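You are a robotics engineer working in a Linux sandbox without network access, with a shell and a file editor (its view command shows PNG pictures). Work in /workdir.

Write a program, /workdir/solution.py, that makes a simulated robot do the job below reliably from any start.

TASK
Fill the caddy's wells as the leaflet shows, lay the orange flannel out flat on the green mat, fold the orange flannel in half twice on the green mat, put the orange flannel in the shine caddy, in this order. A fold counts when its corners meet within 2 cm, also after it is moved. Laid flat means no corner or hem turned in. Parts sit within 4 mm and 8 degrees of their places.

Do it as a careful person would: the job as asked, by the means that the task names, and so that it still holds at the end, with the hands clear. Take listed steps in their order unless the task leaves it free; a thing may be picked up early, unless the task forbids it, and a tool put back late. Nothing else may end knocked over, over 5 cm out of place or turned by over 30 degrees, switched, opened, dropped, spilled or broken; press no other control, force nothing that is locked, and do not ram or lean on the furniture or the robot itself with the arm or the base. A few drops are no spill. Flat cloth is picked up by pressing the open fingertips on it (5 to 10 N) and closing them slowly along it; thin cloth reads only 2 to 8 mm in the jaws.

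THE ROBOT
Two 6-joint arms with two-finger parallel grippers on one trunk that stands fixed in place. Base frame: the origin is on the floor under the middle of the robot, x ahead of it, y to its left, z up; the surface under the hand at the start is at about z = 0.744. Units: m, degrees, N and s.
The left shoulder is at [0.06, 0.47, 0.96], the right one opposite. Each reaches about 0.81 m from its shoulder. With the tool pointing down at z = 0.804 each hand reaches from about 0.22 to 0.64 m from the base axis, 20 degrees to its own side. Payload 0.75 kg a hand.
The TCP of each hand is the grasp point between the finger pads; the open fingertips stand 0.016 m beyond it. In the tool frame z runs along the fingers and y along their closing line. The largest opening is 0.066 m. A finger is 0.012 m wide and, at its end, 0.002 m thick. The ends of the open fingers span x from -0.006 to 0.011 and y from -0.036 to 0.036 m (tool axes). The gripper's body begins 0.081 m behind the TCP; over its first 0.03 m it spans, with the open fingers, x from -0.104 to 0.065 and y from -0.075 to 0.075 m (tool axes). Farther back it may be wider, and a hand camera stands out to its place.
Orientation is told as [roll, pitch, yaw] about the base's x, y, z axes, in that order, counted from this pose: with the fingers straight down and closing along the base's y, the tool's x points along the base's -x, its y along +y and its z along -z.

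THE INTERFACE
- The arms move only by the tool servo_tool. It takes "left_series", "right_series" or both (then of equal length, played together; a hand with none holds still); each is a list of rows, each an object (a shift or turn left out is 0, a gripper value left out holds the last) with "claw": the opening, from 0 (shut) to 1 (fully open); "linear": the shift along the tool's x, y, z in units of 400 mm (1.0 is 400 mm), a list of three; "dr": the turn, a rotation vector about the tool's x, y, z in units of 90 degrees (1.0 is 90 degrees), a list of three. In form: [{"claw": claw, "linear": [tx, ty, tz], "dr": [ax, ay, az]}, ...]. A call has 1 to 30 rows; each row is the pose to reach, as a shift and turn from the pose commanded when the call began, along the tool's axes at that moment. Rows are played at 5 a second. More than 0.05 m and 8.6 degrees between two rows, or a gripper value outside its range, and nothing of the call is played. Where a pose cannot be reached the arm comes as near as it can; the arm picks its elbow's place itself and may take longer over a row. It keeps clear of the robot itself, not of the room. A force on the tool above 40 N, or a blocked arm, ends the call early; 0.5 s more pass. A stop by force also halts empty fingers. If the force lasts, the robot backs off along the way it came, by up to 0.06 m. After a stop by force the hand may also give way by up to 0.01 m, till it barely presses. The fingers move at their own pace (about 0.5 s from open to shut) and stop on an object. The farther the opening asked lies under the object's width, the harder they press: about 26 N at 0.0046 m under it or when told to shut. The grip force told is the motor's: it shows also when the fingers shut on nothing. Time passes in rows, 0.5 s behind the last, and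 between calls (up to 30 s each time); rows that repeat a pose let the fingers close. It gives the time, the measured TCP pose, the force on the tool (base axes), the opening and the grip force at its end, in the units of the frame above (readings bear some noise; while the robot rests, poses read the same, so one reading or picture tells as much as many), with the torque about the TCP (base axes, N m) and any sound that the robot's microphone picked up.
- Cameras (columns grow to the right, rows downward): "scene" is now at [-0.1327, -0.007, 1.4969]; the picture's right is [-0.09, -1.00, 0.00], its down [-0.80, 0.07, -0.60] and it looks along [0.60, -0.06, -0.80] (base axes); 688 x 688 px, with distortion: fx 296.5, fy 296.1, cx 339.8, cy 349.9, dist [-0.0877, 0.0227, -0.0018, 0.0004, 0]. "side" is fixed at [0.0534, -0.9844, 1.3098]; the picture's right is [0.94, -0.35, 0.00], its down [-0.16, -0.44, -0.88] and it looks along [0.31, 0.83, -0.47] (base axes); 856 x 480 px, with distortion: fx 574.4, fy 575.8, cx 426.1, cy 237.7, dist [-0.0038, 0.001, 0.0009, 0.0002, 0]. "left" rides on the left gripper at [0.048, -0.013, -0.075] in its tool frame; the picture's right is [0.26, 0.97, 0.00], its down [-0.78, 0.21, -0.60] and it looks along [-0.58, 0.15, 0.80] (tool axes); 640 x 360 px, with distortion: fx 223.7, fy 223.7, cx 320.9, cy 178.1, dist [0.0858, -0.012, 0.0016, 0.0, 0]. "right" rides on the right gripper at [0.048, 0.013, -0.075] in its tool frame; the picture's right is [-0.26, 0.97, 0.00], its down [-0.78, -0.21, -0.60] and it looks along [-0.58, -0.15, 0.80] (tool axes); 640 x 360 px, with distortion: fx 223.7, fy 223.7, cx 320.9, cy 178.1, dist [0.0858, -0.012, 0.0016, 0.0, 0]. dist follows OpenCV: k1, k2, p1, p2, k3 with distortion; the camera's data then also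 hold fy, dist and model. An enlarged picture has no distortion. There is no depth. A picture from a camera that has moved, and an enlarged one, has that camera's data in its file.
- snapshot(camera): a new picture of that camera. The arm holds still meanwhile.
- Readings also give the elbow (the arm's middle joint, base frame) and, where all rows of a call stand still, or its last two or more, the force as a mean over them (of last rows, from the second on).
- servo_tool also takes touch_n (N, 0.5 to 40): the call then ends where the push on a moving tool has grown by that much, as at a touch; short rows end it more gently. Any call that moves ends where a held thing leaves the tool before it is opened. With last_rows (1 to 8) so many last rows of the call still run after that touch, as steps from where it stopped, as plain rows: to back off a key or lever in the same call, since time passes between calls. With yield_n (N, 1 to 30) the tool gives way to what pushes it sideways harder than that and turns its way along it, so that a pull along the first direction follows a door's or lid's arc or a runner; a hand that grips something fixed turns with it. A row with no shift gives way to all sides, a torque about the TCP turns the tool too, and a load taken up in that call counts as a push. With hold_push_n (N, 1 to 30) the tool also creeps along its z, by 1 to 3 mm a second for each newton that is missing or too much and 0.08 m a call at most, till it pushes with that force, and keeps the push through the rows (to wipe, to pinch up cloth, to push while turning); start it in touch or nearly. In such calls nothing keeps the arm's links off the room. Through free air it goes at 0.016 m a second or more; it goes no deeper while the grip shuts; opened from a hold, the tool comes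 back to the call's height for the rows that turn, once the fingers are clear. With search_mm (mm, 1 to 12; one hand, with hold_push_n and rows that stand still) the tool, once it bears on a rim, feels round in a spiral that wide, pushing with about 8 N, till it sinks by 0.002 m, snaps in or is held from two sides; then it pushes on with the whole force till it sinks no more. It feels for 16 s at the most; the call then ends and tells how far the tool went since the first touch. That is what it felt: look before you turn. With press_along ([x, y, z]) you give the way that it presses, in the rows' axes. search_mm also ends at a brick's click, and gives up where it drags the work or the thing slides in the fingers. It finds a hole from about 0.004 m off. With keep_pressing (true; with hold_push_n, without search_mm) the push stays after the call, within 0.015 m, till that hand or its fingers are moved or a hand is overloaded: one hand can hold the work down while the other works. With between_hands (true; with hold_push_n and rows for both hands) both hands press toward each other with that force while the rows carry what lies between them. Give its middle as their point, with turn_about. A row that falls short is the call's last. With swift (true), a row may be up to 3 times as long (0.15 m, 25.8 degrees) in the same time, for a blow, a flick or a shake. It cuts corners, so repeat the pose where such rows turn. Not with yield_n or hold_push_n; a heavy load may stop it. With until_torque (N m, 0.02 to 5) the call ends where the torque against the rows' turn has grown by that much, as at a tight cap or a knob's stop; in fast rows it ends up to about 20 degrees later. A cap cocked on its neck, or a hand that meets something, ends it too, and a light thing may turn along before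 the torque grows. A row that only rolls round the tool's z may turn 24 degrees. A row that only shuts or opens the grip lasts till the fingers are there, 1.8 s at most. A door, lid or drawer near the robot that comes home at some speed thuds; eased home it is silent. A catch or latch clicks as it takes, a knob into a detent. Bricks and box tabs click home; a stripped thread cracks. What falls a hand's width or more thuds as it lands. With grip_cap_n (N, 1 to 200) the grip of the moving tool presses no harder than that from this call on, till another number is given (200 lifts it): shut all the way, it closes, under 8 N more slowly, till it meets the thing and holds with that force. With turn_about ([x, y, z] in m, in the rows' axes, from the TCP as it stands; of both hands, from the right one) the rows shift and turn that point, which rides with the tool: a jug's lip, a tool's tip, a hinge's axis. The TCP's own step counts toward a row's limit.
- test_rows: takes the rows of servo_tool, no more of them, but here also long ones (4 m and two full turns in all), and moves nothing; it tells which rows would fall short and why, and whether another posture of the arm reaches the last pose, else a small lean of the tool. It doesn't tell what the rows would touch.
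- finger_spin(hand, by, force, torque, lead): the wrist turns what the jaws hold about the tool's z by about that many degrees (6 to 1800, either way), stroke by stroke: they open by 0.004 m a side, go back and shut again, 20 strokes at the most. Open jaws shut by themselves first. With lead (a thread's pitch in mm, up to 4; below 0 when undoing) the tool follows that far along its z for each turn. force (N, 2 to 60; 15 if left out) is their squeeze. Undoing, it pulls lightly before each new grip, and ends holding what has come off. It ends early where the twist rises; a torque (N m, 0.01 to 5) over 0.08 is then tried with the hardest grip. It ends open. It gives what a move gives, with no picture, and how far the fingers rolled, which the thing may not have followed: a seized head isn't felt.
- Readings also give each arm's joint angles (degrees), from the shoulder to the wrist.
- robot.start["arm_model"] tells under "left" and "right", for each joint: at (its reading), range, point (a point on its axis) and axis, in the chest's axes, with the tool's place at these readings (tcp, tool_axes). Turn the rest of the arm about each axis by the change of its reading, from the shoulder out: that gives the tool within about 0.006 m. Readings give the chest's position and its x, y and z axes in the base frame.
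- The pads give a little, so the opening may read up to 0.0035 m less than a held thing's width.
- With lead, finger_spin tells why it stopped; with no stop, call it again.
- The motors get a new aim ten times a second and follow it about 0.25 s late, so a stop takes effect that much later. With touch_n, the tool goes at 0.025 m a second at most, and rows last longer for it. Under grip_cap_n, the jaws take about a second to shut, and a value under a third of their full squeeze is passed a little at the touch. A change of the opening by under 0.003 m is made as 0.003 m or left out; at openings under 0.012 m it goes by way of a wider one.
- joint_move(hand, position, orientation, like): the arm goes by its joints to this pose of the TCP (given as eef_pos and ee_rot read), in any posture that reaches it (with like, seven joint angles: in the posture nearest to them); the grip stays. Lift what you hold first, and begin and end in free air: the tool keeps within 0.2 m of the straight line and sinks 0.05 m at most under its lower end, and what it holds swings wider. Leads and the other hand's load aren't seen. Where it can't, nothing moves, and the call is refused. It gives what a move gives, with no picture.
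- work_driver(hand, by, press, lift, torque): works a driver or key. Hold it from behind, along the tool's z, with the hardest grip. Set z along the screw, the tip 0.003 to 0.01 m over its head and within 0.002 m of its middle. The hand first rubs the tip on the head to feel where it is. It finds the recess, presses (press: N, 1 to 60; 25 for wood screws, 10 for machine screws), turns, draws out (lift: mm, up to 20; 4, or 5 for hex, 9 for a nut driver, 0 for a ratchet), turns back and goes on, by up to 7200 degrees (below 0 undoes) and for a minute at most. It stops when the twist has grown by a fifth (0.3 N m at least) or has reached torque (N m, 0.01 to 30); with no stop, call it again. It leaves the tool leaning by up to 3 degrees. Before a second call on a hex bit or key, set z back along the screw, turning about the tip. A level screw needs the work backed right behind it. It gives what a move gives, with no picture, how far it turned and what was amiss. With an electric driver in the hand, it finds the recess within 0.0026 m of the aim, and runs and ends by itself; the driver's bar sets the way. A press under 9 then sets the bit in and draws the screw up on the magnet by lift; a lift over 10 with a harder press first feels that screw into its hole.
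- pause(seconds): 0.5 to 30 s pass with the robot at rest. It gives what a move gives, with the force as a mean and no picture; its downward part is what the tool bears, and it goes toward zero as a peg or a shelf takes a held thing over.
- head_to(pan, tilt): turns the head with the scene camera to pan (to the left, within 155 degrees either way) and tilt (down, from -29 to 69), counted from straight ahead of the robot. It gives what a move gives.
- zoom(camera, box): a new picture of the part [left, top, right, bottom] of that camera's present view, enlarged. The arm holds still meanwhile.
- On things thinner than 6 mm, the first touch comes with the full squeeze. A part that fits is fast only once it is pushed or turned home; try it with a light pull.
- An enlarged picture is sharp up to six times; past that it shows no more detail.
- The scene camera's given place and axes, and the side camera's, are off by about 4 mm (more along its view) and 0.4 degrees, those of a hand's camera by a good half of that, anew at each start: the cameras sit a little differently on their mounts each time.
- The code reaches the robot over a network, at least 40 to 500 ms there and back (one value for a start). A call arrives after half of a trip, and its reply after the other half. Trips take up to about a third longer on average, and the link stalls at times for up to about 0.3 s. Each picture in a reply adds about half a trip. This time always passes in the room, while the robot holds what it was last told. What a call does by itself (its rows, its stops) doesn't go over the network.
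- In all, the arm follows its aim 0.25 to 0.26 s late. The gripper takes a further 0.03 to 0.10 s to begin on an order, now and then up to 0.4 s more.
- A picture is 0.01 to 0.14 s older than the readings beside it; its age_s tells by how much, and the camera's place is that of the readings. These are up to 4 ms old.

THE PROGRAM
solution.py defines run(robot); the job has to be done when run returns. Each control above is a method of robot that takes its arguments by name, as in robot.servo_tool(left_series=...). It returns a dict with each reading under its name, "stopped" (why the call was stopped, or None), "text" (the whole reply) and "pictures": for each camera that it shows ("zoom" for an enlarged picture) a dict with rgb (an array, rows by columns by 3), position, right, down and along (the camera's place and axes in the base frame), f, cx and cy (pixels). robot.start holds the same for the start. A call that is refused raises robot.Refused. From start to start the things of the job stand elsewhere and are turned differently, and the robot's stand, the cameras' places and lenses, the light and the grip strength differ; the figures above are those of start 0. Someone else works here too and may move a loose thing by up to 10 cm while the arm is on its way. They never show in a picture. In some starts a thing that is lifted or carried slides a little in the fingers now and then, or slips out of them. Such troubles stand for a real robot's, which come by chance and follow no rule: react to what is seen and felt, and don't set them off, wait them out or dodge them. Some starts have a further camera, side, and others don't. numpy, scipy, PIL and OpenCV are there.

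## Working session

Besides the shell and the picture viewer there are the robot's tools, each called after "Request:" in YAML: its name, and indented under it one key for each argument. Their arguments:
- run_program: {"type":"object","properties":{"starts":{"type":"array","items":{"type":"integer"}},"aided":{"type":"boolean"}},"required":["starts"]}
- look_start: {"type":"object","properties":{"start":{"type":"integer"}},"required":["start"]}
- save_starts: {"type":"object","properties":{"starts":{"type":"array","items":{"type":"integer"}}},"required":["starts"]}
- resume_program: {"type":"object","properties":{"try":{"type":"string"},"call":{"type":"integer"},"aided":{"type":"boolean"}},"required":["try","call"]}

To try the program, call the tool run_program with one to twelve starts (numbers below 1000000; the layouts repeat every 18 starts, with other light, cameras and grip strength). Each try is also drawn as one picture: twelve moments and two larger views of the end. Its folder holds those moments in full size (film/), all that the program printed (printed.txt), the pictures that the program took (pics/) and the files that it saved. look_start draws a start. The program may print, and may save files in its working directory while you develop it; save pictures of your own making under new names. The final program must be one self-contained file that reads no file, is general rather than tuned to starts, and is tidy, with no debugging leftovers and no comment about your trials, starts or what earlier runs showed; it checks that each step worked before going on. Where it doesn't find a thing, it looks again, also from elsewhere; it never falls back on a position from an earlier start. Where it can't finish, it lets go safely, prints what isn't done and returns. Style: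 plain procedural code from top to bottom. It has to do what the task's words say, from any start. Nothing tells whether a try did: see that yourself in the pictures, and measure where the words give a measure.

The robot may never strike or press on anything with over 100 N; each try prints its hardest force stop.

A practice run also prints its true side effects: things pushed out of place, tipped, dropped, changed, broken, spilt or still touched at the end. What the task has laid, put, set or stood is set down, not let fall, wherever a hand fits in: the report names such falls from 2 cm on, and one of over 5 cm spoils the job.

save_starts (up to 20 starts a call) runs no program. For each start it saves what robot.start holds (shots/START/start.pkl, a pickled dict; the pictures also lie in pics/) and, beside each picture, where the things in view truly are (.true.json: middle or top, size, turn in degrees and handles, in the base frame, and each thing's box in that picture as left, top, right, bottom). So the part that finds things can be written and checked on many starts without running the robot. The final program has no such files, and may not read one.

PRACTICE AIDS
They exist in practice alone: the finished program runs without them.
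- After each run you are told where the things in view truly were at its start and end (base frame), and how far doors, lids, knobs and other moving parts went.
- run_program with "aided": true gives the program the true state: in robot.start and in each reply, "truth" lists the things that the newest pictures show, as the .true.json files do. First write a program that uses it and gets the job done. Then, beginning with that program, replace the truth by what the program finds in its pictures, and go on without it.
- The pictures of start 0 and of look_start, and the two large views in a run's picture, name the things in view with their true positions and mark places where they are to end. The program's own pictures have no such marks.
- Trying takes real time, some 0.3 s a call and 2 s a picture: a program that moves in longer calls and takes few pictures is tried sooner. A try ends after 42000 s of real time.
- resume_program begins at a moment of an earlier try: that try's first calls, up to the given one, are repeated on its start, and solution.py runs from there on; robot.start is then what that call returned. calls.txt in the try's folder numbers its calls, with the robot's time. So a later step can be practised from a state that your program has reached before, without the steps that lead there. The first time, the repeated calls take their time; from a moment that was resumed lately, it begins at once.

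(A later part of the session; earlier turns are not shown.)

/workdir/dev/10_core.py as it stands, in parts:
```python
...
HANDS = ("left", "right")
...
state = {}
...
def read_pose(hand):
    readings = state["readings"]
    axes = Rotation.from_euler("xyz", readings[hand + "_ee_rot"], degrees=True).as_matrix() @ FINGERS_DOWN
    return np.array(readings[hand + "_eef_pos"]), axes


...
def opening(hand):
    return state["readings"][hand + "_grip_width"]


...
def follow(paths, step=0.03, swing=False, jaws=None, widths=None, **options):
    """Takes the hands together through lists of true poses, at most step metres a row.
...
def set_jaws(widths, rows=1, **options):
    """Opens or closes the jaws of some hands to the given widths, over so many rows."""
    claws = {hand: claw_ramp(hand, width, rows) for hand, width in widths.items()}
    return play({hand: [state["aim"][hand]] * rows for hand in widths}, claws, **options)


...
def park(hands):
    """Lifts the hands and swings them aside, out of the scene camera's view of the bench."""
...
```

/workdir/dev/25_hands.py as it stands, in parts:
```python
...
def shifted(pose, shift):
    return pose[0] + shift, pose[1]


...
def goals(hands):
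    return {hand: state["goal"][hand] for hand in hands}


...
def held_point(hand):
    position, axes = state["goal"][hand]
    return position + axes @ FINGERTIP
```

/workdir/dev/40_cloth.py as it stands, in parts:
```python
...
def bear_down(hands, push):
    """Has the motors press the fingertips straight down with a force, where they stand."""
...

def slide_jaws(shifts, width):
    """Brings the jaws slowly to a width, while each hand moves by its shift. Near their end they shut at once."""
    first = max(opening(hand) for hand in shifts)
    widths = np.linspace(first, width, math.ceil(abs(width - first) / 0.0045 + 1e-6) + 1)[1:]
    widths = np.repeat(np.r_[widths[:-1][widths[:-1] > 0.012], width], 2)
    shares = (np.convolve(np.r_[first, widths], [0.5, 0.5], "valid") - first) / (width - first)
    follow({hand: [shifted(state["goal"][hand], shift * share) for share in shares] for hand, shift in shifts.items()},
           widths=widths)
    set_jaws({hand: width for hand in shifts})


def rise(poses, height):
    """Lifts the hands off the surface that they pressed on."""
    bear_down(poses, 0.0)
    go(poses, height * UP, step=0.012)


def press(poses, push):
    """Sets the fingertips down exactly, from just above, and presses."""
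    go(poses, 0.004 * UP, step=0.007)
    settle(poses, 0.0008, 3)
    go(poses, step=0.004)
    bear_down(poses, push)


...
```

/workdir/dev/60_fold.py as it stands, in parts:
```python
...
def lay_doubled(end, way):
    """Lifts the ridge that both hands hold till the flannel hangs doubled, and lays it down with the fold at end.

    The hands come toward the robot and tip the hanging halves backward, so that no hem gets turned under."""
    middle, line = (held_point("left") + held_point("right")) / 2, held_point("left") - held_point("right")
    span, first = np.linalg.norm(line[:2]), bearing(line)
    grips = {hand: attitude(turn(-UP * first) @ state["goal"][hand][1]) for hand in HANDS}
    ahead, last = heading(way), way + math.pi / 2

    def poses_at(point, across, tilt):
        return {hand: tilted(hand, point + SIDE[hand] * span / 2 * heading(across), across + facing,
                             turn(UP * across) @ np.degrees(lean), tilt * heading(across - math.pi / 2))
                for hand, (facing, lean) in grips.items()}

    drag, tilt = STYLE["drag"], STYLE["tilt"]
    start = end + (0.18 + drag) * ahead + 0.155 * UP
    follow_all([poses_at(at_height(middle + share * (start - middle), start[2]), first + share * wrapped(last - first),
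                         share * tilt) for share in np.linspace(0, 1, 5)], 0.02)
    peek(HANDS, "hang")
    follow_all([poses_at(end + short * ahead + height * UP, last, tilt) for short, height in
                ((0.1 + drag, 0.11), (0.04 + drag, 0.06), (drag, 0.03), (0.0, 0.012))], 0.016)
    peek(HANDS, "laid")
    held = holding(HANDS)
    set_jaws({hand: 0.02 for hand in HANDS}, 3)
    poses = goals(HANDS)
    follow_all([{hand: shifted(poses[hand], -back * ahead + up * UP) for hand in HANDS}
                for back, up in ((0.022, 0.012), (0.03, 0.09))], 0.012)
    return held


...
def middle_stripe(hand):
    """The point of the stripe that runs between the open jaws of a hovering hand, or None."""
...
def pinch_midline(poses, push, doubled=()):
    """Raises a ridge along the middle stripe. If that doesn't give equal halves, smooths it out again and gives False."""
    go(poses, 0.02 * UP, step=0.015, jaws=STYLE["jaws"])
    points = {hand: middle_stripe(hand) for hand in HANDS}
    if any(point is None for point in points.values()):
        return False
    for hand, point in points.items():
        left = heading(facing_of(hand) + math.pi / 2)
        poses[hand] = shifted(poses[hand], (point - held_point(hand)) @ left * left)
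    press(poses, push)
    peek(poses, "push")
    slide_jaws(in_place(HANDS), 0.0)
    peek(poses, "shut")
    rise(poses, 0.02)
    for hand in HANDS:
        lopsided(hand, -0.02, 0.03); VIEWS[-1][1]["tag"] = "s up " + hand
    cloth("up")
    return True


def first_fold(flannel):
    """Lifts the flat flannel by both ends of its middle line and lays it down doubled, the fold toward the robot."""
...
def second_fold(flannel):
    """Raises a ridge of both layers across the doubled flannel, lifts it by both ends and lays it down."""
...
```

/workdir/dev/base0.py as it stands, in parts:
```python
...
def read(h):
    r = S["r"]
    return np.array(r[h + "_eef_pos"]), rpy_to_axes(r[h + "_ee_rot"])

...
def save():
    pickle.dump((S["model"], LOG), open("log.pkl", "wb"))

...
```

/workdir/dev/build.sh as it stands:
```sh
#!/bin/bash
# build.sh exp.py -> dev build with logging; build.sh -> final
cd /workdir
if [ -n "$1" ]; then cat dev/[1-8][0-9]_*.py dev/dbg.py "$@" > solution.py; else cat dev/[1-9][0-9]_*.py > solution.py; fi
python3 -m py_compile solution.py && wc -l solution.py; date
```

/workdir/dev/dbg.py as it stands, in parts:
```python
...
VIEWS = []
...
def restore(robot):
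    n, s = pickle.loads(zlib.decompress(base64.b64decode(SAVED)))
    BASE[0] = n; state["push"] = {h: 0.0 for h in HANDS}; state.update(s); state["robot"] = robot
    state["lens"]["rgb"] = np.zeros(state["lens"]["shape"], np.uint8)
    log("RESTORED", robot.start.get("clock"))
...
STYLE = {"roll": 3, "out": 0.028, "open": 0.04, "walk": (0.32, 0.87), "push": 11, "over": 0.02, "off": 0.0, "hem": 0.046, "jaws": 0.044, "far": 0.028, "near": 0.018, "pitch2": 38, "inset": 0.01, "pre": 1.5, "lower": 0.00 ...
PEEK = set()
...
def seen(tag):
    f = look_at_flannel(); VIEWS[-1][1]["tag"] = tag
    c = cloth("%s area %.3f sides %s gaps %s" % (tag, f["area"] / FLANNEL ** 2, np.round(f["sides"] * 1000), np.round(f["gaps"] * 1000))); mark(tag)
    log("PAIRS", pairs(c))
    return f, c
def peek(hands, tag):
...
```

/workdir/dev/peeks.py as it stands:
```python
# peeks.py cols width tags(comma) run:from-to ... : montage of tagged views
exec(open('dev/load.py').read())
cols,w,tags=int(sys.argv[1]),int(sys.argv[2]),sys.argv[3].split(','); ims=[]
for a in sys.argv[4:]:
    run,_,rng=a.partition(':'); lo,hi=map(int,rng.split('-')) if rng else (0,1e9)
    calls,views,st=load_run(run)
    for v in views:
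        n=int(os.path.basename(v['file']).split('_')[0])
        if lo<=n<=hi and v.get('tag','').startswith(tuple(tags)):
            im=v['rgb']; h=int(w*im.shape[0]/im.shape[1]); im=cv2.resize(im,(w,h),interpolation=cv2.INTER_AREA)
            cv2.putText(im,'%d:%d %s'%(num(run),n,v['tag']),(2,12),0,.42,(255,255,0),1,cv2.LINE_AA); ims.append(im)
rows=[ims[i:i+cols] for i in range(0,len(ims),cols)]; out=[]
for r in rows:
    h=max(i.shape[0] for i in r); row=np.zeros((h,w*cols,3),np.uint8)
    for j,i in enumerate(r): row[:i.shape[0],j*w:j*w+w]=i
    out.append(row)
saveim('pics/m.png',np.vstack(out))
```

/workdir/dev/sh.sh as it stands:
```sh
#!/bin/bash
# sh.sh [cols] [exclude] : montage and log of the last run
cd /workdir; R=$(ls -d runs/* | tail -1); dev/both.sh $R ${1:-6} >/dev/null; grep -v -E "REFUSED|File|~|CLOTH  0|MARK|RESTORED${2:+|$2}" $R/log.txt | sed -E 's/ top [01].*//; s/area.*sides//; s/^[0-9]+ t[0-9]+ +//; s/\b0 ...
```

```bash
cd /workdir && sed -n 1,368p dev/20_survey.py | grep -n -E "^def |^[A-Z_]+ ?[,=]" | cut -c1-150 && sed -n '/^def free_of_fingers/,/^def [a-z_]*(.*$/p' dev/20_survey.py | head -30 && sed -n '/^def calibrate/,$p' dev/20_survey.py
```

```text
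4:BENCH_Z, MAT_Z, TRAY_Z, DECK_Z, WALL_Z = 0.740, 0.744, 0.746, 0.759, 0.770
5:MAT_HALF = 0.18
6:CADDY_HALF = np.array([0.1475, 0.125])
7:DECK_BACK = -0.06  # where the deck with the wells meets the tray, along the caddy
8:WELLS = np.array([[-0.1025, 0.083], [-0.1025, 0.020], [-0.1025, -0.037], [-0.1025, -0.095]])
9:WELL_RADII = np.array([0.029, 0.015, 0.023, 0.0175])
10:BENCH_LOW, BENCH_HIGH = (0.17, -0.75), (0.85, 0.80)  # the part of the bench that is searched
13:def log_colours(view, blur=0.8):
17:def patches(mask, smallest):
24:def opened(mask, size):
29:def filled(mask):
34:def bench_colour(colours):
41:def bench_seen(view):
47:def spot_mat(view):
64:def spot_caddy(view, mat):
84:def box_outline(view, frame, half, top, count):
98:def ring(radius, count):
103:def well_outlines(numbers):
110:FINGER = np.array([[0.0095, -0.0015, 0.017], [-0.003, -0.0015, 0.017], [0.0095, 0.004, 0.017], [0.019, 0.026, -0.030],
115:def free_of_fingers(view):
126:def find_edges(view, points, normals, reach, strength, free, tangents=None):
150:def edge_misses(view, points, pixels, normals):
154:def mat_edges(view, frame, reach, free):
176:def hidden_before(view, z=BENCH_Z):
183:def well_to_wood(inner, outer):
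187:def caddy_edges(view, frame, reach, free, wells):
204:def corners_of(frame, half, z):
208:def survey():
224:def fit_survey(views, mat, caddy):
246:def fit_caddy(view, frame, wells):
258:def find_caddy(wells):
275:LOOKOUTS = {
284:def lookout(hand, x, y, z, facing, lean):
296:TIP_OUTLINES = ([(0.0028, 0.0454), (0.0074, 0.0333), (0.0073, 0.0319), (-0.0025, 0.0317), (-0.0161, 0.0363)],
300:def tip_edges(view, reach):
322:ERROR_SPREAD = np.r_[[0.03] * 6, 1e-4, 0.01, 0.01, 0.03, 0.03, 0.03, [1e-4] * 3, [0.004] * 3, [0.004] * 3, [0.001] * 3,
326:def fit_arm(views):
352:def calibrate(hand):
def free_of_fingers(view):
    """A mask of the pixels that the camera's own hand does not cover."""
    mask = np.ones(view["rgb"].shape[:2], np.float32)
    mask[:2], mask[-2:], mask[:, :2], mask[:, -2:] = 0, 0, 0, 0
    if "hand" in view:
        for sign in (1, -1):
            pixels = project(in_tool_frame(view), (FINGER + [0, view["opening"] / 2, 0]) * [1, sign, 1])
            cv2.fillConvexPoly(mask, cv2.convexHull(np.round(pixels).astype(np.int32)), 0)
    return mask


def find_edges(view, points, normals, reach, strength, free, tangents=None):
def calibrate(hand):
    """Shows the mat and the caddy to a hand's camera from several poses and learns where the hand truly is."""
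    views = []
    for attempt in range(3):
        for number, (x, y, z, facing, lean) in enumerate(LOOKOUTS[hand]):
            position, axes = lookout(hand, x, y, z + 0.02 * attempt, facing + 7 * attempt, lean)
            if number == 0:
                move(hand, at_height(position, 1.0), axes, step=0.045, swing=True)
            move(hand, position, axes, step=0.04, swing=True)
            views.append(hand_view(hand))
        errors, misses = fit_arm(views)
        if np.sum(np.abs(misses) < 1.5) > max(0.7 * len(misses), 45 * len(views)):
            state["errors"][hand] = errors
            state["goal"][hand] = hand_pose(hand)
            return
    raise Trouble(f"the {hand} hand's camera did not see the mat well enough")
```

```bash
cd /workdir && python3 - <<'E'
import re
p='dev/40_cloth.py'; s=open(p).read()
a=s.index('def slide_jaws'); b=s.index('def rise')
s=s[:a]+'''def slide_jaws(shifts, width):
    """Brings the pressing jaws slowly to a width, while each hand moves by its shift. Near their end they shut at once."""
    first, starts = max(opening(hand) for hand in shifts), goals(shifts)
    for _ in range(4):
        now = max(opening(hand) for hand in shifts)
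        widths = np.linspace(now, width, math.ceil(abs(width - now) / 0.0045 + 1e-6) + 1)[1:]
        widths = np.repeat(np.r_[widths[:-1][widths[:-1] > 0.012], width], 2)
        shares = (np.convolve(np.r_[now, widths], [0.5, 0.5], "valid") - first) / (width - first)
        if not follow({hand: [shifted(starts[hand], shift * share) for share in shares] for hand, shift in shifts.items()},
                      widths=widths)["stopped"]:
            break
        for hand, shift in shifts.items():
            state["aim"][hand] = read_pose(hand)
            state["goal"][hand] = shifted(starts[hand], shift * (opening(hand) - first) / (width - first))
        bear_down(shifts, max(state["push"].values()))
    set_jaws({hand: width for hand in shifts})


'''+s[b:]
open(p,'w').write(s)
p='dev/60_fold.py'; s=open(p).read()
s=s.replace('''(point - held_point(hand)) @ left * left)
    press(poses, push)
    peek(poses, "push")
''','''(point - held_point(hand) + STYLE["bias"]) @ left * left)
    press(poses, push)
    peek(poses, "push")
    for hand in HANDS:
        middle_stripe(hand); VIEWS[-1][1]["tag"] = "s push " + hand
''')
s=s.replace('''for back, up in ((0.022, 0.012), (0.03, 0.09))]''','''for back, up in ((0.03, 0.014), (0.04, 0.09))]''')
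open(p,'w').write(s)
E
cat > dev/e22.py <<'E'

@guarded
def run(robot):
    restore(robot)
    f, c = seen("look")
    PEEK.update(["hang", "laid"]); STYLE.update(jaws=0.064, bias=np.array([-0.002,0,0]), push=12)
    assert first_fold(f); park(HANDS)
    f, c = seen("look fold1")
    STYLE.update(bias=np.zeros(3))
    assert second_fold(f); park(HANDS)
    f, c = seen("look fold2")
E
dev/build.sh dev/_flat12.py dev/e22.py
```

```text
2067 solution.py
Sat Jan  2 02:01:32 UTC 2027
```

Request:
resume_program:
  try: "034_start12"
  call: 388
  aided: true

```text
start 12: the program ran to its end; ended at 803 s after 59 calls; force stops 0; side effects: none; picture: runs/059_start12/film.png
truly, at the start (base frame, m): wax tin middle [0.24, 0.217, 0.753], turned 143.0 degrees; dauber middle [0.265, 0.424, 0.779], turned 169.0 degrees; cream jar middle [0.317, 0.267, 0.764], turned -90.0 degrees; edge dye bottle middle [0.333, 0.174, 0.777], turned -100.0 degrees; orange flannel middle [0.496, 0.279, 0.756], its own corners [[0.525, 0.268, 0.741], [0.498, 0.177, 0.741], [0.547, 0.194, 0.744], [0.43, 0.31, 0.741]], 29% lying open; green mat top [0.395, -0.085, 0.744], turned -90.0 degrees; caddy top [0.425, -0.41, 0.746], turned -90.0 degrees; steel shank middle [0.33, 0.523, 0.76], turned 0.0 degrees; heel dowel middle [0.423, 0.525, 0.769], turned 0.0 degrees; heel dowel middle [0.468, 0.525, 0.769], turned 0.0 degrees; cork filler middle [0.397, 0.586, 0.76], turned 0.0 degrees; rubber top piece middle [0.294, 0.585, 0.762], turned 0.0 degrees
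truly, at the end (base frame, m): wax tin middle [0.28, -0.327, 0.759], turned 19.0 degrees; dauber middle [0.28, -0.39, 0.785], turned 131.0 degrees; cream jar middle [0.279, -0.447, 0.77], turned 111.0 degrees; edge dye bottle middle [0.279, -0.505, 0.783], turned 118.0 degrees; orange flannel middle [0.381, -0.028, 0.75], its own corners [[0.471, -0.018, 0.752], [0.461, -0.013, 0.754], [0.47, -0.058, 0.753], [0.479, 0.005, 0.745]], 30% lying open; green mat top [0.395, -0.085, 0.744], turned -90.0 degrees; caddy top [0.424, -0.41, 0.746], turned -90.0 degrees; rubber top piece middle [0.294, 0.585, 0.762], turned 0.0 degrees; dark heel lift middle [0.294, 0.673, 0.761], turned 0.0 degrees; dark heel lift middle [0.394, 0.673, 0.761], turned 0.0 degrees; cork filler middle [0.397, 0.586, 0.76], turned 0.0 degrees; steel shank middle [0.33, 0.523, 0.76], turned 0.0 degrees; parts board middle [0.395, 0.665, 0.756], turned -90.0 degrees; heel dowel middle [0.423, 0.525, 0.769], turned 0.0 degrees; leather sole middle [0.395, 0.773, 0.768], turned 0.0 degrees; heel dowel middle [0.468, 0.525, 0.769], turned 0.0 degrees
```

```bash
cd /workdir && dev/sh.sh 6 "CLOTH (hang|up)"; cat dev/both.sh
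```

```text
CLOTH look [272. 273. 277. 273.] gaps [1. 3. 1. 0.] .98 [[.233, .078, .747], [.505, .074, .746], [.502, -.201, .747], [.227, -.193, .745]]
PAIRS [271. 272. 275. 275. 385. 388.]
STRIPE left 2 .112
STRIPE right -1 .111
push left [.3673 .0558 .7482] miss [ 1.7 -2.5 .2] lean 10 Fz 7.4 w .0639 .0
push right [ .3621 -.1734 .7486] miss [-.1 -1.1 .6] lean 10 Fz 9.1 w .0638 .0
STRIPE left 0 .106
STRIPE right -2 .105
shut left [.3655 .0572 .7483] miss [-.1 -1.2 .3] lean 10 Fz 10.8 w .0083 23.6
shut right [ .3635 -.1738 .7484] miss [ 1.2 -1.5 .4] lean 10 Fz 9.4 w .0034 8.6
LOPSIDED left [101. 112.] t 8.7
LOPSIDED right [108. 104.] t 3.6
laid left [.3299 .0639 .7568] miss [ .4 -1.4 .8] lean 32 Fz -6.1 w .0026 4.9
laid right [ .334 -.1627 .7593] miss [3.2 2.5 3.3] lean 16 Fz 2.9 w .0032 8.1
CLOTH laid .45 [[.453, .082, .747], [.429, .092, .748], [.446, -.184, .751], [.44, -.193, .748]]
CLOTH look fold1 [287. 139. 271. 120.] gaps [11. 0. 1. 3.] .49 [[.453, .081, .748], [.432, .091, .75], [.445, -.184, .751], [.439, -.193, .748]]
PAIRS [ 11. 23. 265. 274. 275. 284.]
APART True
STRIPE left 5 .076
STRIPE right 2 .113
push right [ .4201 -.0446 .7482] miss [-1.1 -1.4 .7] lean 0 Fz 14.9 w .0643 .1
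push left [ .3386 -.045 .7502] miss [ 1.5 -.2 1.2] lean 38 Fz 15.6 w .0632 .0
STRIPE left -2 .067
STRIPE right 0 .103
STOPPED servo_tool stopped in row 19 (right hand): the held thing left the tool; the commanded pose is now the measured one
shut right [ .42 -.0413 .7485] miss [-1.3 1.8 1. ] lean 0 Fz 5.9 w .0048 5.7
shut left [ .3367 -.0422 .7494] miss [-.2 2.6 .5] lean 38 Fz 10.1 w .008 22.5
LOPSIDED left [112. 117.] t 7.5
LOPSIDED right [105.5 126. ] t 4.4
laid left [ .3232 -.0391 .7713] miss [ 5. -6. 15.2] lean 39 Fz 1.9 w .0032 7.5
laid right [ .3831 -.084 .7656] miss [.9 2.2 9.4] lean 21 Fz -5.0 w .0043 4.0
CLOTH laid .26 [[.471, -.018, .752], [.462, -.011, .754], [.469, -.058, .753], [.479, .004, .745]]
CLOTH look fold2 [145. 150. 142. 154.] gaps [15. 2. 13. 14.] .3 [[.471, -.018, .752], [.461, -.013, .754], [.47, -.058, .753], [.479, .005, .745]]
PAIRS [11. 25. 27. 40. 46. 64.]
#!/bin/bash
# both.sh run : looks on top, hand snaps below
cd /workdir; r=${1:-$(ls -d runs/* | tail -1)}
python3 dev/peeks.py ${2:-7} $((1680/${2:-7})) look $r; cp pics/m.png pics/m1.png; python3 dev/peeks.py 7 240 "s " $r; python3 -c "
from PIL import Image; import numpy as np
a,b=[np.array(Image.open('pics/'+n)) for n in ('m1.png','m.png')]; w=min(a.shape[1],b.shape[1]); Image.fromarray(np.vstack([a[:,:w],b[:,:w]])).save('pics/m.png')"; cut -c1-220 $r/log.txt | grep -v MARK | sed -E 's/ top 0.*//'
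```

View /workdir/pics/m.png

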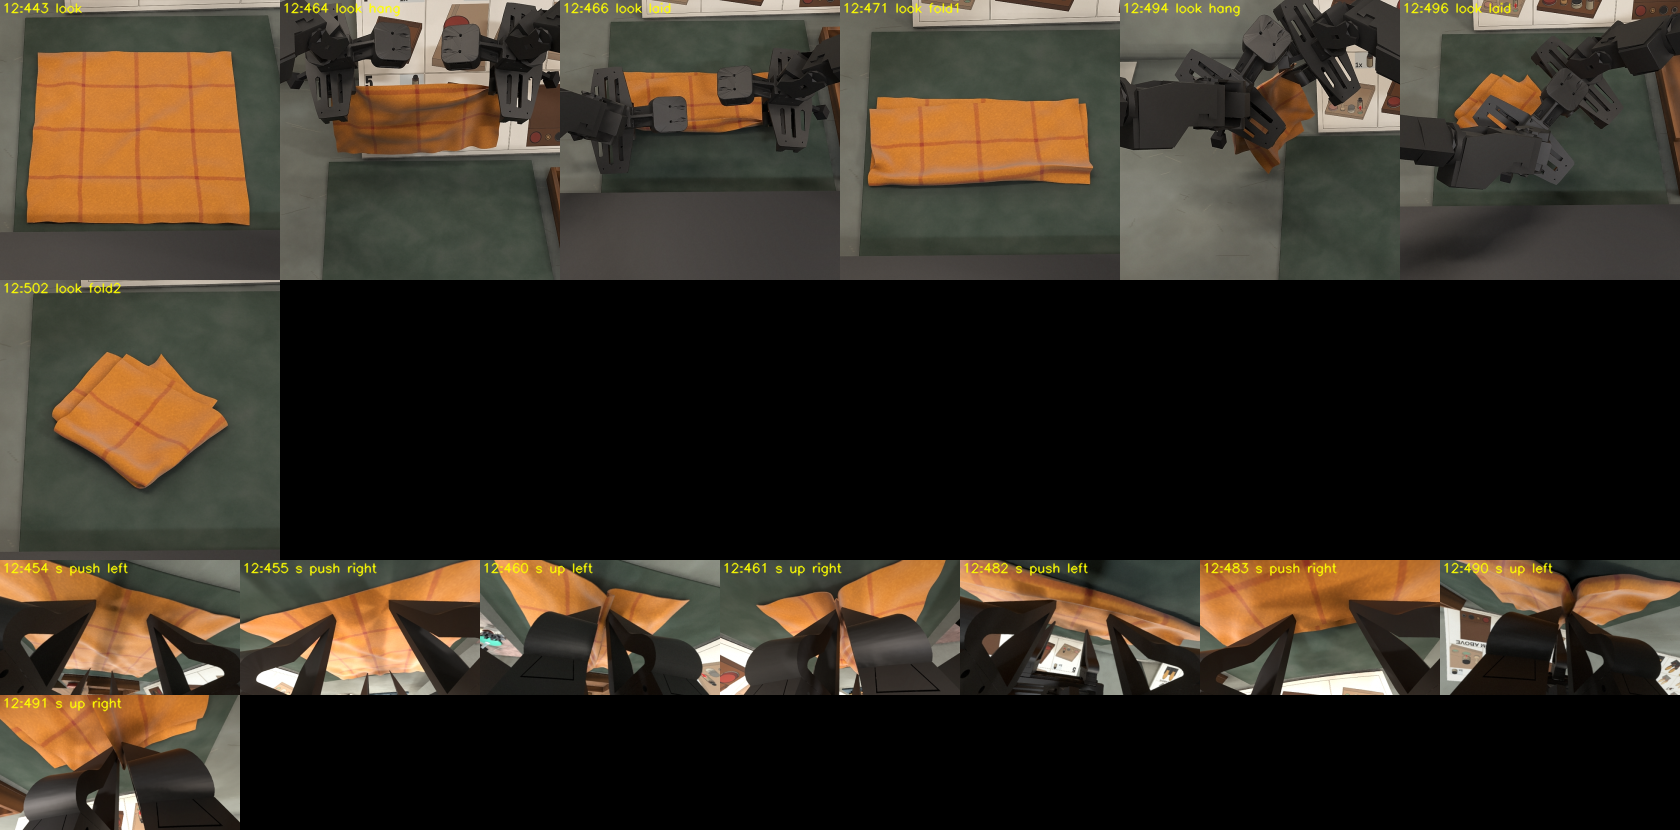

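```bash
cd /workdir; grep -n -h -E '^def |"""' dev/old_fold.py dev/old_cloth.py | cut -c1-170 | head -70; for i in 7 8 9 10; do echo "== e$i"; grep -E "^def |#" dev/e$i.py | cut -c1-120 | head -8; done; cat dev/old_fold5.py
```

```text
5:def on_mat(x, y, low, high):
6:    """The point nearest to x and y from which cloth, stretching from low to high along the mat's axes, lies on it."""
12:def far_hand():
13:    """The hand that takes the far end of the second fold."""
17:def first_fold(flannel):
18:    """Lifts the flat flannel by both ends of its middle line and lays it down doubled, the fold toward the robot."""
35:def second_fold(flannel):
36:    """Raises a ridge of both layers across the doubled flannel, lifts it by both ends and lays it down sideways."""
77:def stow(flannel):
78:    """Pinches all layers of the folded flannel, carries it level and sets it down in the caddy's tray."""
13:def tips_at(point, axes):
17:def tips_of(hand):
22:def shifted(pose, shift):
26:def level(vector):
30:def surface_at(point):
36:def is_free(hand, position, axes):
37:    """Whether a pose is within reach, with a little to spare, and clear of the robot's stand and the leaflet."""
45:def leaning(hand, point, facing, toward, leans):
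46:    """The first free pose with the fingertips at a point, among those that lean toward a direction by these degrees."""
54:def carrying(hand, point, facing, least=0):
55:    """A free pose with the fingertips at a point, or as near it as there is one, leaning no more than it must."""
66:def grip_at(hand, point, inward, width=PINCH_WIDTH, slack=60, ways=(1, -1)):
67:    """A grip that sets one fingertip on a point of the cloth and the other outward of it, or None."""
84:def facing_for(grip, closing):
85:    """Which way the hand of a grip faces when its jaws close along a direction."""
89:def apart(poses):
90:    """Whether the two hands are clear of each other in these poses."""
95:def approach(poses, height=0.09):
96:    """Brings hands from where they are to a height over their poses, keeping well above the bench."""
105:def holding(hands):
109:def pinch(grips, push=6.0):
110:    """Presses the open fingertips down and closes them along the cloth, the outer one toward the inner one."""
130:def lay_off(ways):
131:    """Opens the jaws at the bench and strokes the held ends flat, each hand moving off in its direction."""
140:def give_up_grips(grips):
141:    """Lowers what the hands have just pinched and lets it go."""
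149:def work_place():
150:    """The frame on the mat where the flannel is laid: as near the middle between the arms as the mat allows."""
155:def grip_on_tip(hand, tip):
160:def drag_out(flannel):
161:    """Lifts the flannel by one end and trails it across the mat, so that it lies long with a corner at the far end."""
180:def best_pair(flannel):
181:    """Grips for both hands on the two tips that seem most like neighbouring corners, or None."""
198:def span_between_hands():
202:def pull_taut():
203:    """Lets the hands creep apart in turn until the cloth between them holds them back."""
215:def spread(grips):
216:    """Hangs the flannel between both hands and lays it down toward the robot."""
261:def fold_over(grips, targets, inwards):
262:    """Carries pinched edges over in an arc to their targets, from which the folded cloth runs inward."""
279:def diagonal(box, corner):
283:def first_fold(flannel):
284:    """Brings the far corners onto the near ones."""
297:def second_fold(flannel):
298:    """Brings one short end onto the other, with the hand on that side."""
== e7
def seen(tag):
def run(robot):
== e8
def seen(tag):
def near_look(tag, point, r=0.05):
def pinch2(grips, push=5.0, cap=200):
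def try_fold(flannel, V):
def run(robot):
== e9
def seen(tag):
def touch(hand, point, facing, push, width=0.0, **opts):
def up(hand):
def run(robot):
    # pats
    # pinned wipes
    # float wipe of the near right corner without a pin
== e10
def seen(tag):
def snap(hand, tag):
def trial(hand, tag, middle, closing, width, last=0.0, push=5):
def run(robot):


# ---------------------------------------------------------------- folding

HEM = 0.044  # how far from a hem the finger stands toward which the other one gathers it
HEM_WIDTH = 0.036
FLAP = 0.012  # how far a pinched hem then sticks out of the jaws
SIDE_GAP = 0.018  # how far from its ends a hem is pinched
# Reach and height of the hands as they lay down the free half. Its hem has to brush the mat first, or it tucks under.
BRUSH = ((-0.087, 0.248), (0.008, 0.222), (0.053, 0.19), (0.093, 0.152), (0.133, 0.122), (0.173, 0.1))


def far_hand():
    """The hand on whose side the doubled flannel is taken up: it takes the far corner there."""
    return "left" if state["mat"][1] < 0 else "right"


def fold_place(x, y, way, width):
    """The frame at the middle of the hems of a folded flannel that lies on the mat, as near to x and y as it can."""
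    cloth = corners_of((0, 0, way - state["mat"][2]), (FLANNEL / 4, width / 2), 0.0)
    room = MAT_HALF - 0.008 - np.abs(cloth).max(0)
    middle = from_frame(state["mat"], np.clip(to_frame(state["mat"], [x, y, 0.0]), -room, room))
    return np.r_[(middle - FLANNEL / 4 * heading(way))[:2], way]


def rear_corners(box, way):
    """The two corners that lie farthest back from a direction, by the hands on whose side they are."""
    rear = sorted(box, key=lambda corner: corner @ heading(way))[:2]
    return dict(zip(HANDS, sorted(rear, key=lambda corner: corner @ heading(way - math.pi / 2))))


def line_of(points):
    """The middle, bearing and length of the line from the right hand's point to the left hand's."""
    line = at_height(points["left"] - points["right"], 0.0)
    return (points["left"] + points["right"]) / 2, bearing(line), np.linalg.norm(line)


def free_corners(place, width):
    """The corners of the end that has been laid down at a place, or None if they are not spread there."""
    region = corners_of(np.r_[from_frame(place, [0.04, 0, 0])[:2], place[2]], (0.09, width / 2 + 0.04), CLOTH_Z)
    flannel = map_flannel(scene_zoom(region), region.min(0), region.max(0))
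    VIEWS[-1][1]["tag"] = "look free"
    if flannel is None:
        return None
    along = to_frame(place, flannel["grid"])[..., 0]
    flannel["mask"] &= along < along[flannel["mask"]].min() + 0.075
    outline = outline_of(flannel)
    corners = rear_corners(fit_box(outline), place[2])
    gap = max(np.linalg.norm(outline - corner, axis=1).min() for corner in corners.values())
    tucked = np.abs(stripe_depths(flannel, corners["left"], corners["right"]) - FIRST_STRIPE).max()
    log("FREE", np.ravel([to_frame(place, c)[:2] for c in corners.values()]), "gap %.3f" % gap, stripe_depths(flannel, corners["left"], corners["right"]), "true", to_frame(place, cloth())[:, :2].ravel())
    return corners if max(gap, tucked) < 0.01 and abs(line_of(corners)[2] - width) < 0.015 else None


def hem_hold(point, across, grip):
    """Poses of the hands that hold a hem, with its middle at a point."""
    return side_by_side(point, across, grip["span"], grip["turns"], grip["pitches"])


def hem_press(point, across, grip, tilt=np.zeros(3)):
    return {hand: pressing(hand, point + SIDE[hand] * grip["span"] / 2 * heading(across), across + grip["turns"][hand],
                           grip["pitches"][hand], tilt) for hand in HANDS}


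def pinch_hem(hands, middle, across, grip, jaws, push, doubled=()):
    """Raises a ridge along a hem: the inner fingers stand still, and the outer ones gather the hem toward them."""
    ahead = heading(across - math.pi / 2)
    poses = {hand: hem_press(middle + (STYLE["inset"] + jaws / 2) * ahead, across, grip, STYLE["pre"] * (hand in doubled) * ahead)[hand] for hand in hands}
    approach({hand: shifted(poses[hand], 0.015 * SIDE[hand] * heading(across)) for hand in hands})
    return pinch(poses, {hand: (jaws / 2 + 0.002) * ahead for hand in hands}, jaws, push, doubled)


def fold_over(middle, across, place, grip):
    """Lifts the flannel by the hem in the hands, lays its free half at a place and brings the hem back onto the free one."""
    last, start = place[2] + math.pi / 2, from_frame(place, [-0.06, 0.0, MAT_Z + 0.27])
    lifted = middle + 0.11 * heading(across - math.pi / 2)
    follow_all([hem_hold(at_height(lifted, MAT_Z + 0.17), across, grip)]
               + [hem_hold(at_height(lifted + share * (start - lifted), start[2]), across + share * wrapped(last - across), grip)
                  for share in np.linspace(0, 1, 5)], 0.025)
    for lower in (0.0, 0.007, -0.005, 0.014):
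        path = [hem_hold(from_frame(place, [reach, 0.0, MAT_Z + height - (lower + grip["lower"]) * (reach < 0.1)]), last, grip) for reach, height in BRUSH]
        follow_all([hem_hold(start, last, grip), path[0]], 0.025)
        peek(HANDS, "hang")
        follow_all(path[1:], 0.06)
        corners = free_corners(place, grip["span"] + 2 * SIDE_GAP)
        if corners is not None or not holding(HANDS):
            break
        go(hem_hold(from_frame(place, [0.09, 0.0, start[2]]), last, grip))
    if corners is None or not holding(HANDS):
        return False
    mark("free")
    middle, across, _ = line_of(corners)
    ahead = heading(across - math.pi / 2)
    follow_all([hem_hold(at_height(middle + (FLAP + reach) * ahead, MAT_Z + height), across, grip)
                for reach, height in ((0.1, 0.07), (0.05, 0.038), (0.02, 0.026), (0.0, 0.021))], 0.014)
    poses = hem_press(middle + FLAP * ahead, across, grip, STYLE["roll"] * ahead)
    go(poses, 0.02 * UP, step=0.008)
    settle(HANDS, 0.001, 2)
    peek(HANDS, "laid")
    unpinch(poses, {hand: -STYLE["out"] * ahead for hand in HANDS}, STYLE["open"], 8.0)
    return True


def first_fold(flannel):
    """The hands face each other over the near hem."""
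    place = fold_place(0.40, -0.05 * SIDE[far_hand()], state["mat"][2], FLANNEL)
    middle, across, width = line_of(rear_corners(flannel["box"], place[2]))
    grip = {"span": width - 2 * SIDE_GAP, "turns": {"left": math.pi, "right": 0.0}, "pitches": {hand: 14 for hand in HANDS}, "lower": 0.0}
    return pinch_hem(HANDS, middle, across, grip, HEM_WIDTH, 8.0) and fold_over(middle, across, place, grip)


def second_fold(flannel):
    """Both hands face along the short hem. The near one takes both layers first and then leans back to make room."""
    far, near = far_hand(), other(far_hand())
    place = fold_place(0.38, 0.0, state["mat"][2] - SIDE[far] * math.radians(STYLE["way"]), FLANNEL / 2)
    middle, across, width = line_of(rear_corners(flannel["box"], -SIDE[far] * math.pi / 2))
    grip = {"span": width - 2 * SIDE_GAP, "turns": {hand: math.pi * (far == "right") for hand in HANDS},
            "pitches": {far: 0, near: 34}, "lower": STYLE["lower"]}
    return pinch_hem(HANDS, middle, across, grip, STYLE["jaws"], STYLE["push"], [near]) and fold_over(middle, across, place, grip)
```

```bash
cd /workdir && sed -n 104,140p dev/old_cloth.py; sed -n 261,320p dev/old_cloth.py; sed -n '/def try_fold/,$p' dev/e8.py; for r in runs/00[5-9]* runs/01[0-6]*; do echo "$r $(grep -c . $r/log.txt 2>/dev/null) $(grep -o -E 'CLOTH [a-zA-Z0-9 ]{0,14}' $r/log.txt 2>/dev/null| cut -c7- | tr '\n' ',' | cut -c1-150)"; done
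```

```text
def holding(hands):
    return [hand for hand in hands if opening(hand) > 0.0006]


def pinch(grips, push=6.0):
    """Presses the open fingertips down and closes them along the cloth, the outer one toward the inner one."""
    set_jaws({hand: grip["width"] for hand, grip in grips.items()})
    approach({hand: grip["pose"] for hand, grip in grips.items()})
    follow({hand: [shifted(grip["pose"], 0.012 * UP)] for hand, grip in grips.items()}, step=0.025)
    follow({hand: [grip["pose"]] for hand, grip in grips.items()}, step=0.006)
    play({hand: [state["aim"][hand]] * 3 for hand in grips}, hold_push_n=push)
    peek(grips, "push")
    shut = {hand: shifted(grip["pose"], grip["closing"] * grip["width"] / 2) for hand, grip in grips.items()}
    follow({hand: [pose] for hand, pose in shut.items()}, step=0.0025, jaws=0.0, hold_push_n=push)
    peek(grips, "shut")
    set_jaws({hand: 0.0 for hand in grips})
    follow({hand: [shifted(pose, 0.025 * UP + 0.008 * grips[hand]["closing"])] for hand, pose in shut.items()},
           step=0.012)
    set_jaws({hand: 0.0 for hand in grips})
    for hand in grips:
        reset_aim(hand)
    peek(grips, "up")
    return len(holding(grips)) == len(grips)


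def lay_off(ways):
    """Opens the jaws at the bench and strokes the held ends flat, each hand moving off in its direction."""
    poses = {hand: state["goal"][hand] for hand in ways}
    follow({hand: [shifted(poses[hand], 0.015 * way + STYLE["rise"] * UP)] for hand, way in ways.items()}, step=0.004, jaws=0.03)
    peek(ways, "opened")
    follow({hand: [shifted(poses[hand], 0.045 * way + (STYLE["rise"] + 0.004) * UP)] for hand, way in ways.items()}, step=0.01)
    peek(ways, "swept")
    follow({hand: [shifted(poses[hand], 0.045 * way + 0.09 * UP)] for hand, way in ways.items()})


def give_up_grips(grips):
def fold_over(grips, targets, inwards):
    """Carries pinched edges over in an arc to their targets, from which the folded cloth runs inward."""
    paths = {}
    for hand, grip in grips.items():
        start, end = surface_at(grip["point"]), targets[hand]
        first = facing_for(grip, grip["closing"])
        swing = wrapped(facing_for(grip, -inwards[hand]) - first)
        height = STYLE["apex"] * np.linalg.norm(end - start) / 2
        paths[hand] = [carrying(hand, start + share * (end - start) + rise * height * UP, first + swing * share)
                       for share, rise in ((0.2, 0.52), (0.4, 0.93), (0.5, 1.0), (0.6, 0.93), (0.8, 0.5), (0.93, 0.2),
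                                           (1.0, 0.0))]
    follow({hand: path[:3] for hand, path in paths.items()}, step=0.018)
    peek(grips, "apex")
    follow({hand: path[3:] for hand, path in paths.items()}, step=0.015)
    peek(grips, "laid")
    lay_off({hand: -inwards[hand] for hand in grips})


def diagonal(box, corner):
    return unit(unit(box[corner - 1] - box[corner]) + unit(box[(corner + 1) % 4] - box[corner]))


def first_fold(flannel):
    """Brings the far corners onto the near ones."""
    box, depth = flannel["box"], STYLE["depth"]
    pairs = {"left": (0, 1), "right": (3, 2)}
    grips = {hand: grip_at(hand, box[far] + depth * diagonal(box, far), diagonal(box, far))
             for hand, (far, _) in pairs.items()}
    if not pinch(grips):
        return give_up_grips(grips)
    inwards = {hand: diagonal(box, near) for hand, (_, near) in pairs.items()}
    fold_over(grips, {hand: at_height(box[near] + depth * inwards[hand], MAT_Z + 0.004)
                      for hand, (_, near) in pairs.items()}, inwards)
    return True


def second_fold(flannel):
    """Brings one short end onto the other, with the hand on that side."""
    box, depth = flannel["box"], STYLE["depth2"]
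    ends = {"left": (box[0] + box[1]) / 2, "right": (box[2] + box[3]) / 2}
    hand, other = min((HANDS, HANDS[::-1]), key=lambda order: np.linalg.norm(ends[order[1]] - SHOULDER[order[0]]))
    along = unit(ends[other] - ends[hand])
    grips = {hand: grip_at(hand, ends[hand] + depth * along, along)}
    if not pinch(grips):
        return give_up_grips(grips)
    fold_over(grips, {hand: at_height(ends[other] - depth * along, MAT_Z + 0.007)}, {hand: -along})
    return True
def try_fold(flannel, V):
    box = flannel["box"]; pairs = {"left": (0, 1, 3), "right": (3, 2, 0)}; grips = {}; inwards = {}; offs = {}
    for hand, (far, near, other) in pairs.items():
        v = V[hand]; s, a = unit(box[near] - box[far]), unit(box[other] - box[far])
        c = unit(v["c"][0] * s + v["c"][1] * a); offs[hand] = v["L"] * (-v["c"][0] * s + v["c"][1] * a) / np.hypot(*v["c"]) + v["e"] * a
        grips[hand] = grip_at(hand, box[far] + v["L"] * c + v["e"] * a, c, v["w"], ways=(-int(SIDE[hand]),) if v["c"][1] == 0 else (1, -1))
        inwards[hand] = unit(-v["c"][0] * s + v["c"][1] * a)
    log("GRIPS", [(g["closing"], g["cost"]) for g in grips.values()])
    PEEK.update(["up", "opened"])
    pinch2(grips, cap=V["cap"])
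    c = cloth("lifted")
    paths = {}
    for hand, grip in grips.items():
        near = c[np.argmin(np.linalg.norm(c - box[pairs[hand][1]], axis=1))]
        start, end = surface_at(grip["point"]), at_height(near + offs[hand] - V[hand].get("over", 0) * inwards[hand], MAT_Z + V[hand]["z"])
        first = facing_for(grip, grip["closing"]); swing = wrapped(facing_for(grip, -inwards[hand]) - first)
        height = V["apex"] * np.linalg.norm(end - start) / 2
        paths[hand] = []
        for share, rise in ((0.2, 0.52), (0.4, 0.93), (0.5, 1.0), (0.6, 0.93), (0.8, 0.5), (0.93, 0.2), (1.0, 0.0)):
            point = start + share * (end - start) + rise * height * UP
            tilt = int(V[hand]["tilt"] * np.clip(share * 2.5 - 1, 0, 1))
            pose = leaning(hand, point, first + swing * share, inwards[hand], range(tilt, 0, -3)) if tilt else None
            paths[hand].append(pose or carrying(hand, point, first + swing * share))
    follow({hand: path[:3] for hand, path in paths.items()}, step=0.018)
    follow({hand: path[3:] for hand, path in paths.items()}, step=0.015)
    peek(grips, "laid"); cloth("laid")
    poses = {hand: state["goal"][hand] for hand in HANDS}
    follow({hand: [shifted(poses[hand], -V[hand]["open"] / 2 * inwards[hand])] for hand in HANDS}, step=0.004, jaws=V["left"]["open"])
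    peek(grips, "opened"); cloth("opened")
    follow({hand: [shifted(poses[hand], -(V[hand]["open"] / 2 + 0.04) * inwards[hand] + V[hand]["rise"] * UP)] for hand in HANDS}, step=0.01)
    peek(grips, "swept"); cloth("swept")
    follow({hand: [shifted(state["goal"][hand], 0.09 * UP)] for hand in HANDS})
    park(HANDS)
    f, c = seen("fold1")

@guarded
def run(robot):
    restore(robot)
    flannel, c = seen("look")
    k = os.urandom(1)[0]
    log("VARIANT", k, time.time(), VARIANTS[k % len(VARIANTS)])
    try_fold(flannel, VARIANTS[k % len(VARIANTS)])
runs/005_start10 36 
runs/005_start14 36 
runs/005_start18 36 
runs/005_start23 36 
runs/005_start34 36 
runs/005_start4 36 
runs/006_start16 49 start 0,hanging 0,dragged 0,two 0,two 0,laid 0,released 0,
runs/006_start3 46 start 0,hanging 0,dragged 0,two 0,two 0,laid 0,released 0,
runs/006_start5 34 start 0,hanging 0,dragged 0,
runs/006_start7 34 start 0,hanging 0,dragged 0,
runs/007_start16 24 start 0, 0, 0, 0, 0, 0, 0,
runs/007_start3 23 start 0, 0, 0, 0, 0, 0, 0,
runs/007_start5 17 start 0, 0, 0,
runs/007_start7 23 start 0, 0, 0, 0, 0, 0, 0,
runs/008_start1 25 LOOK 0 area 0,
runs/008_start12 19 LOOK 0 area 0,LOOK 1 area 0,
runs/008_start14 63 LOOK 0 area 0,LOOK 1 area 0,lifted 0,stretched 0,half 0,LOOK 2 area 0,lifted 0,stretched 0,half 0,LOOK 3 area 0,lifted 0,stretched 0,half 0,
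runs/008_start16 49 LOOK 0 area 0,LOOK 1 area 0,lifted 0,stretched 0,half 0,LOOK 2 area 0,lifted 0,stretched 0,half 0,LOOK 3 area 0,lifted 0,stretched 0,half 0,LOOK 4 are
runs/008_start3 23 LOOK 0 area 0,LOOK 1 area 0,LOOK 2 area 0,
runs/008_start5 48 LOOK 0 area 0,LOOK 1 area 0,lifted 0,stretched 0,half 0,LOOK 2 area 0,lifted 0,stretched 0,half 0,LOOK 3 area 0,lifted 0,stretched 0,half 0,LOOK 4 are
runs/008_start7 23 LOOK 0 area 0,LOOK 1 area 0,LOOK 2 area 0,
runs/008_start9 28 LOOK 0 area 0,LOOK 1 area 0,LOOK 2 area 0,LOOK 3 area 0,
runs/009_start0 98 look0 area 0,look1 area 0,look2 area 0,look3 area 1,look4 area 1,look5 area 1,look6 area 1,
runs/009_start1 122 look0 area 0,look1 area 0,look2 area 0,look3 area 0,look4 area 0,look5 area 0,look6 area 0,look7 area 0,
runs/009_start11 122 look0 area 0,look1 area 0,look2 area 0,look3 area 0,look4 area 0,look5 area 0,look6 area 0,look7 area 0,
runs/009_start12 44 look0 area 0,look1 area 0,look2 area 1,fold1 area 1,
runs/009_start14 60 look0 area 0,look1 area 0,look2 area 0,
runs/009_start16 78 look0 area 0,look1 area 0,look2 area 0,look3 area 0,
runs/009_start3 130 look0 area 0,look1 area 0,look2 area 0,look3 area 0,look4 area 0,look5 area 0,look6 area 0,look7 area 0,
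runs/009_start5 122 look0 area 0,look1 area 0,look2 area 0,look3 area 0,look4 area 1,look5 area 0,look6 area 0,look7 area 1,
runs/009_start7 123 look0 area 0,look1 area 0,look2 area 0,look3 area 0,look4 area 0,look5 area 0,look6 area 0,look7 area 1,
runs/009_start9 129 look0 area 0,look1 area 0,look2 area 0,look3 area 0,look4 area 0,look5 area 0,look6 area 0,look7 area 0,
runs/010_start12 23 look area 1,lifted 0,laid 0,opened 0,fold1 area 0,
runs/011_start12 23 look area 1,lifted 0,laid 0,opened 0,swept 0,fold1 area 0,
runs/012_start12 23 look area 1,lifted 0,laid 0,opened 0,swept 0,fold1 area 0,
runs/013_start12 21 look area 1,look pat area ,wiped 0,wiped 0,look wipe area,look float are,
runs/014_start12 33 look area 1,A 0,look A area 1,B 0,look B area 1,C 0,look C area 0,D 0,look D area 0,E 0,look E area 0,
runs/015_start12 23 look area 1,hang 0,laid 0,look fold1 are,hang 0,laid 0,look fold2 are,
runs/016_start12 36 look area 0,up 0,look undone ar,up 0,look undone ar,up 0,look undone ar,up 0,look undone ar,
```

```bash
cd /workdir && for r in 010 011 012; do grep -E "VARIANT|CLOTH (laid|fold1|swept)" runs/${r}_start12/log.txt | sed -E 's/ top 0.*//; s/\b0\.([0-9])/.\1/g' | cut -c1-330; done; ls runs/010_start12/pics | tr '\n' ' '; python3 - <<'E'
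import glob
from PIL import Image
import numpy as np
ims=[]
for r in ('009','010','011','012'):
    fs=sorted(glob.glob(f'/workdir/runs/{r}_start12/pics/*zoom*.png'))
    ims.append(Image.open(fs[-1]).convert('RGB').resize((400,400)))
Image.fromarray(np.hstack([np.array(i) for i in ims])).save('/workdir/pics/m.png')
E
```

```text
67 t130 CLOTH laid .51 [[.349, .069, .763], [.285, -.166, .779], [.263, -.183, .756], [.298, .079, .745]]
75 t140 CLOTH fold1 area .545 sides [282. 148. 277. 137.] gaps [ 3. 10.  3.  3.] .51 [[.325, .078, .767], [.255, -.174, .754], [.25, -.186, .754], [.29, .08, .745]]
51 t100 VARIANT 15 1798817135.022425 {'cap': 200, 'apex': .8, 'left': {'c': (1, 0), 'L': .028, 'e': .04, 'w': .04, 'z': .006, 'tilt': 0, 'open': .02, 'rise': .002}, 'right': {'c': (1, 0), 'L': .02, 'e': .04, 'w': .032, 'z': .006, 'tilt': 0, 'open': .02, 'rise': .002}}
65 t130 CLOTH laid .53 [[.351, .077, .758], [.284, -.177, .764], [.252, -.178, .756], [.301, .083, .745]]
69 t134 CLOTH swept .53 [[.294, .082, .771], [.271, -.18, .753], [.253, -.182, .753], [.268, .086, .746]]
74 t145 CLOTH fold1 area .565 sides [283. 151. 274. 144.] gaps [6. 9. 1. 1.] .53 [[.305, .083, .769], [.271, -.18, .753], [.252, -.182, .753], [.268, .084, .745]]
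51 t100 VARIANT 161 1798817322.7305477 {'cap': 8, 'apex': .8, 'left': {'c': (1, 0), 'L': .028, 'e': .055, 'w': .04, 'z': .006, 'tilt': 0, 'open': .02, 'rise': .002}, 'right': {'c': (1, 0), 'L': .028, 'e': .04, 'w': .04, 'z': .02, 'tilt': 0, 'open': .02, 'rise': -.012, 'over': .012}}
65 t126 CLOTH laid .48 [[.346, .076, .757], [.297, -.169, .784], [.26, -.183, .756], [.297, .078, .745]]
69 t130 CLOTH swept .5 [[.288, .079, .776], [.252, -.179, .754], [.26, -.189, .748], [.262, .076, .745]]
74 t142 CLOTH fold1 area .511 sides [279. 132. 276. 134.] gaps [ 2. 11.  2.  1.] .5 [[.272, .08, .773], [.252, -.179, .755], [.261, -.189, .749], [.262, .077, .745]]
064_zoom.json 064_zoom.png 065_scene.json 065_scene.png 066_zoom.json 066_zoom.png 079_zoom.json 079_zoom.png 080_zoom.json 080_zoom.png 083_zoom.json 083_zoom.png 084_zoom.json 084_zoom.png 086_zoom.json 086_zoom.png 087_zoom.json 087_zoom.png 093_scene.json 093_scene.png 094_zoom.json 094_zoom.png 095_zoom.json 095_zoom.png 096_zoom.json 096_zoom.png 
```

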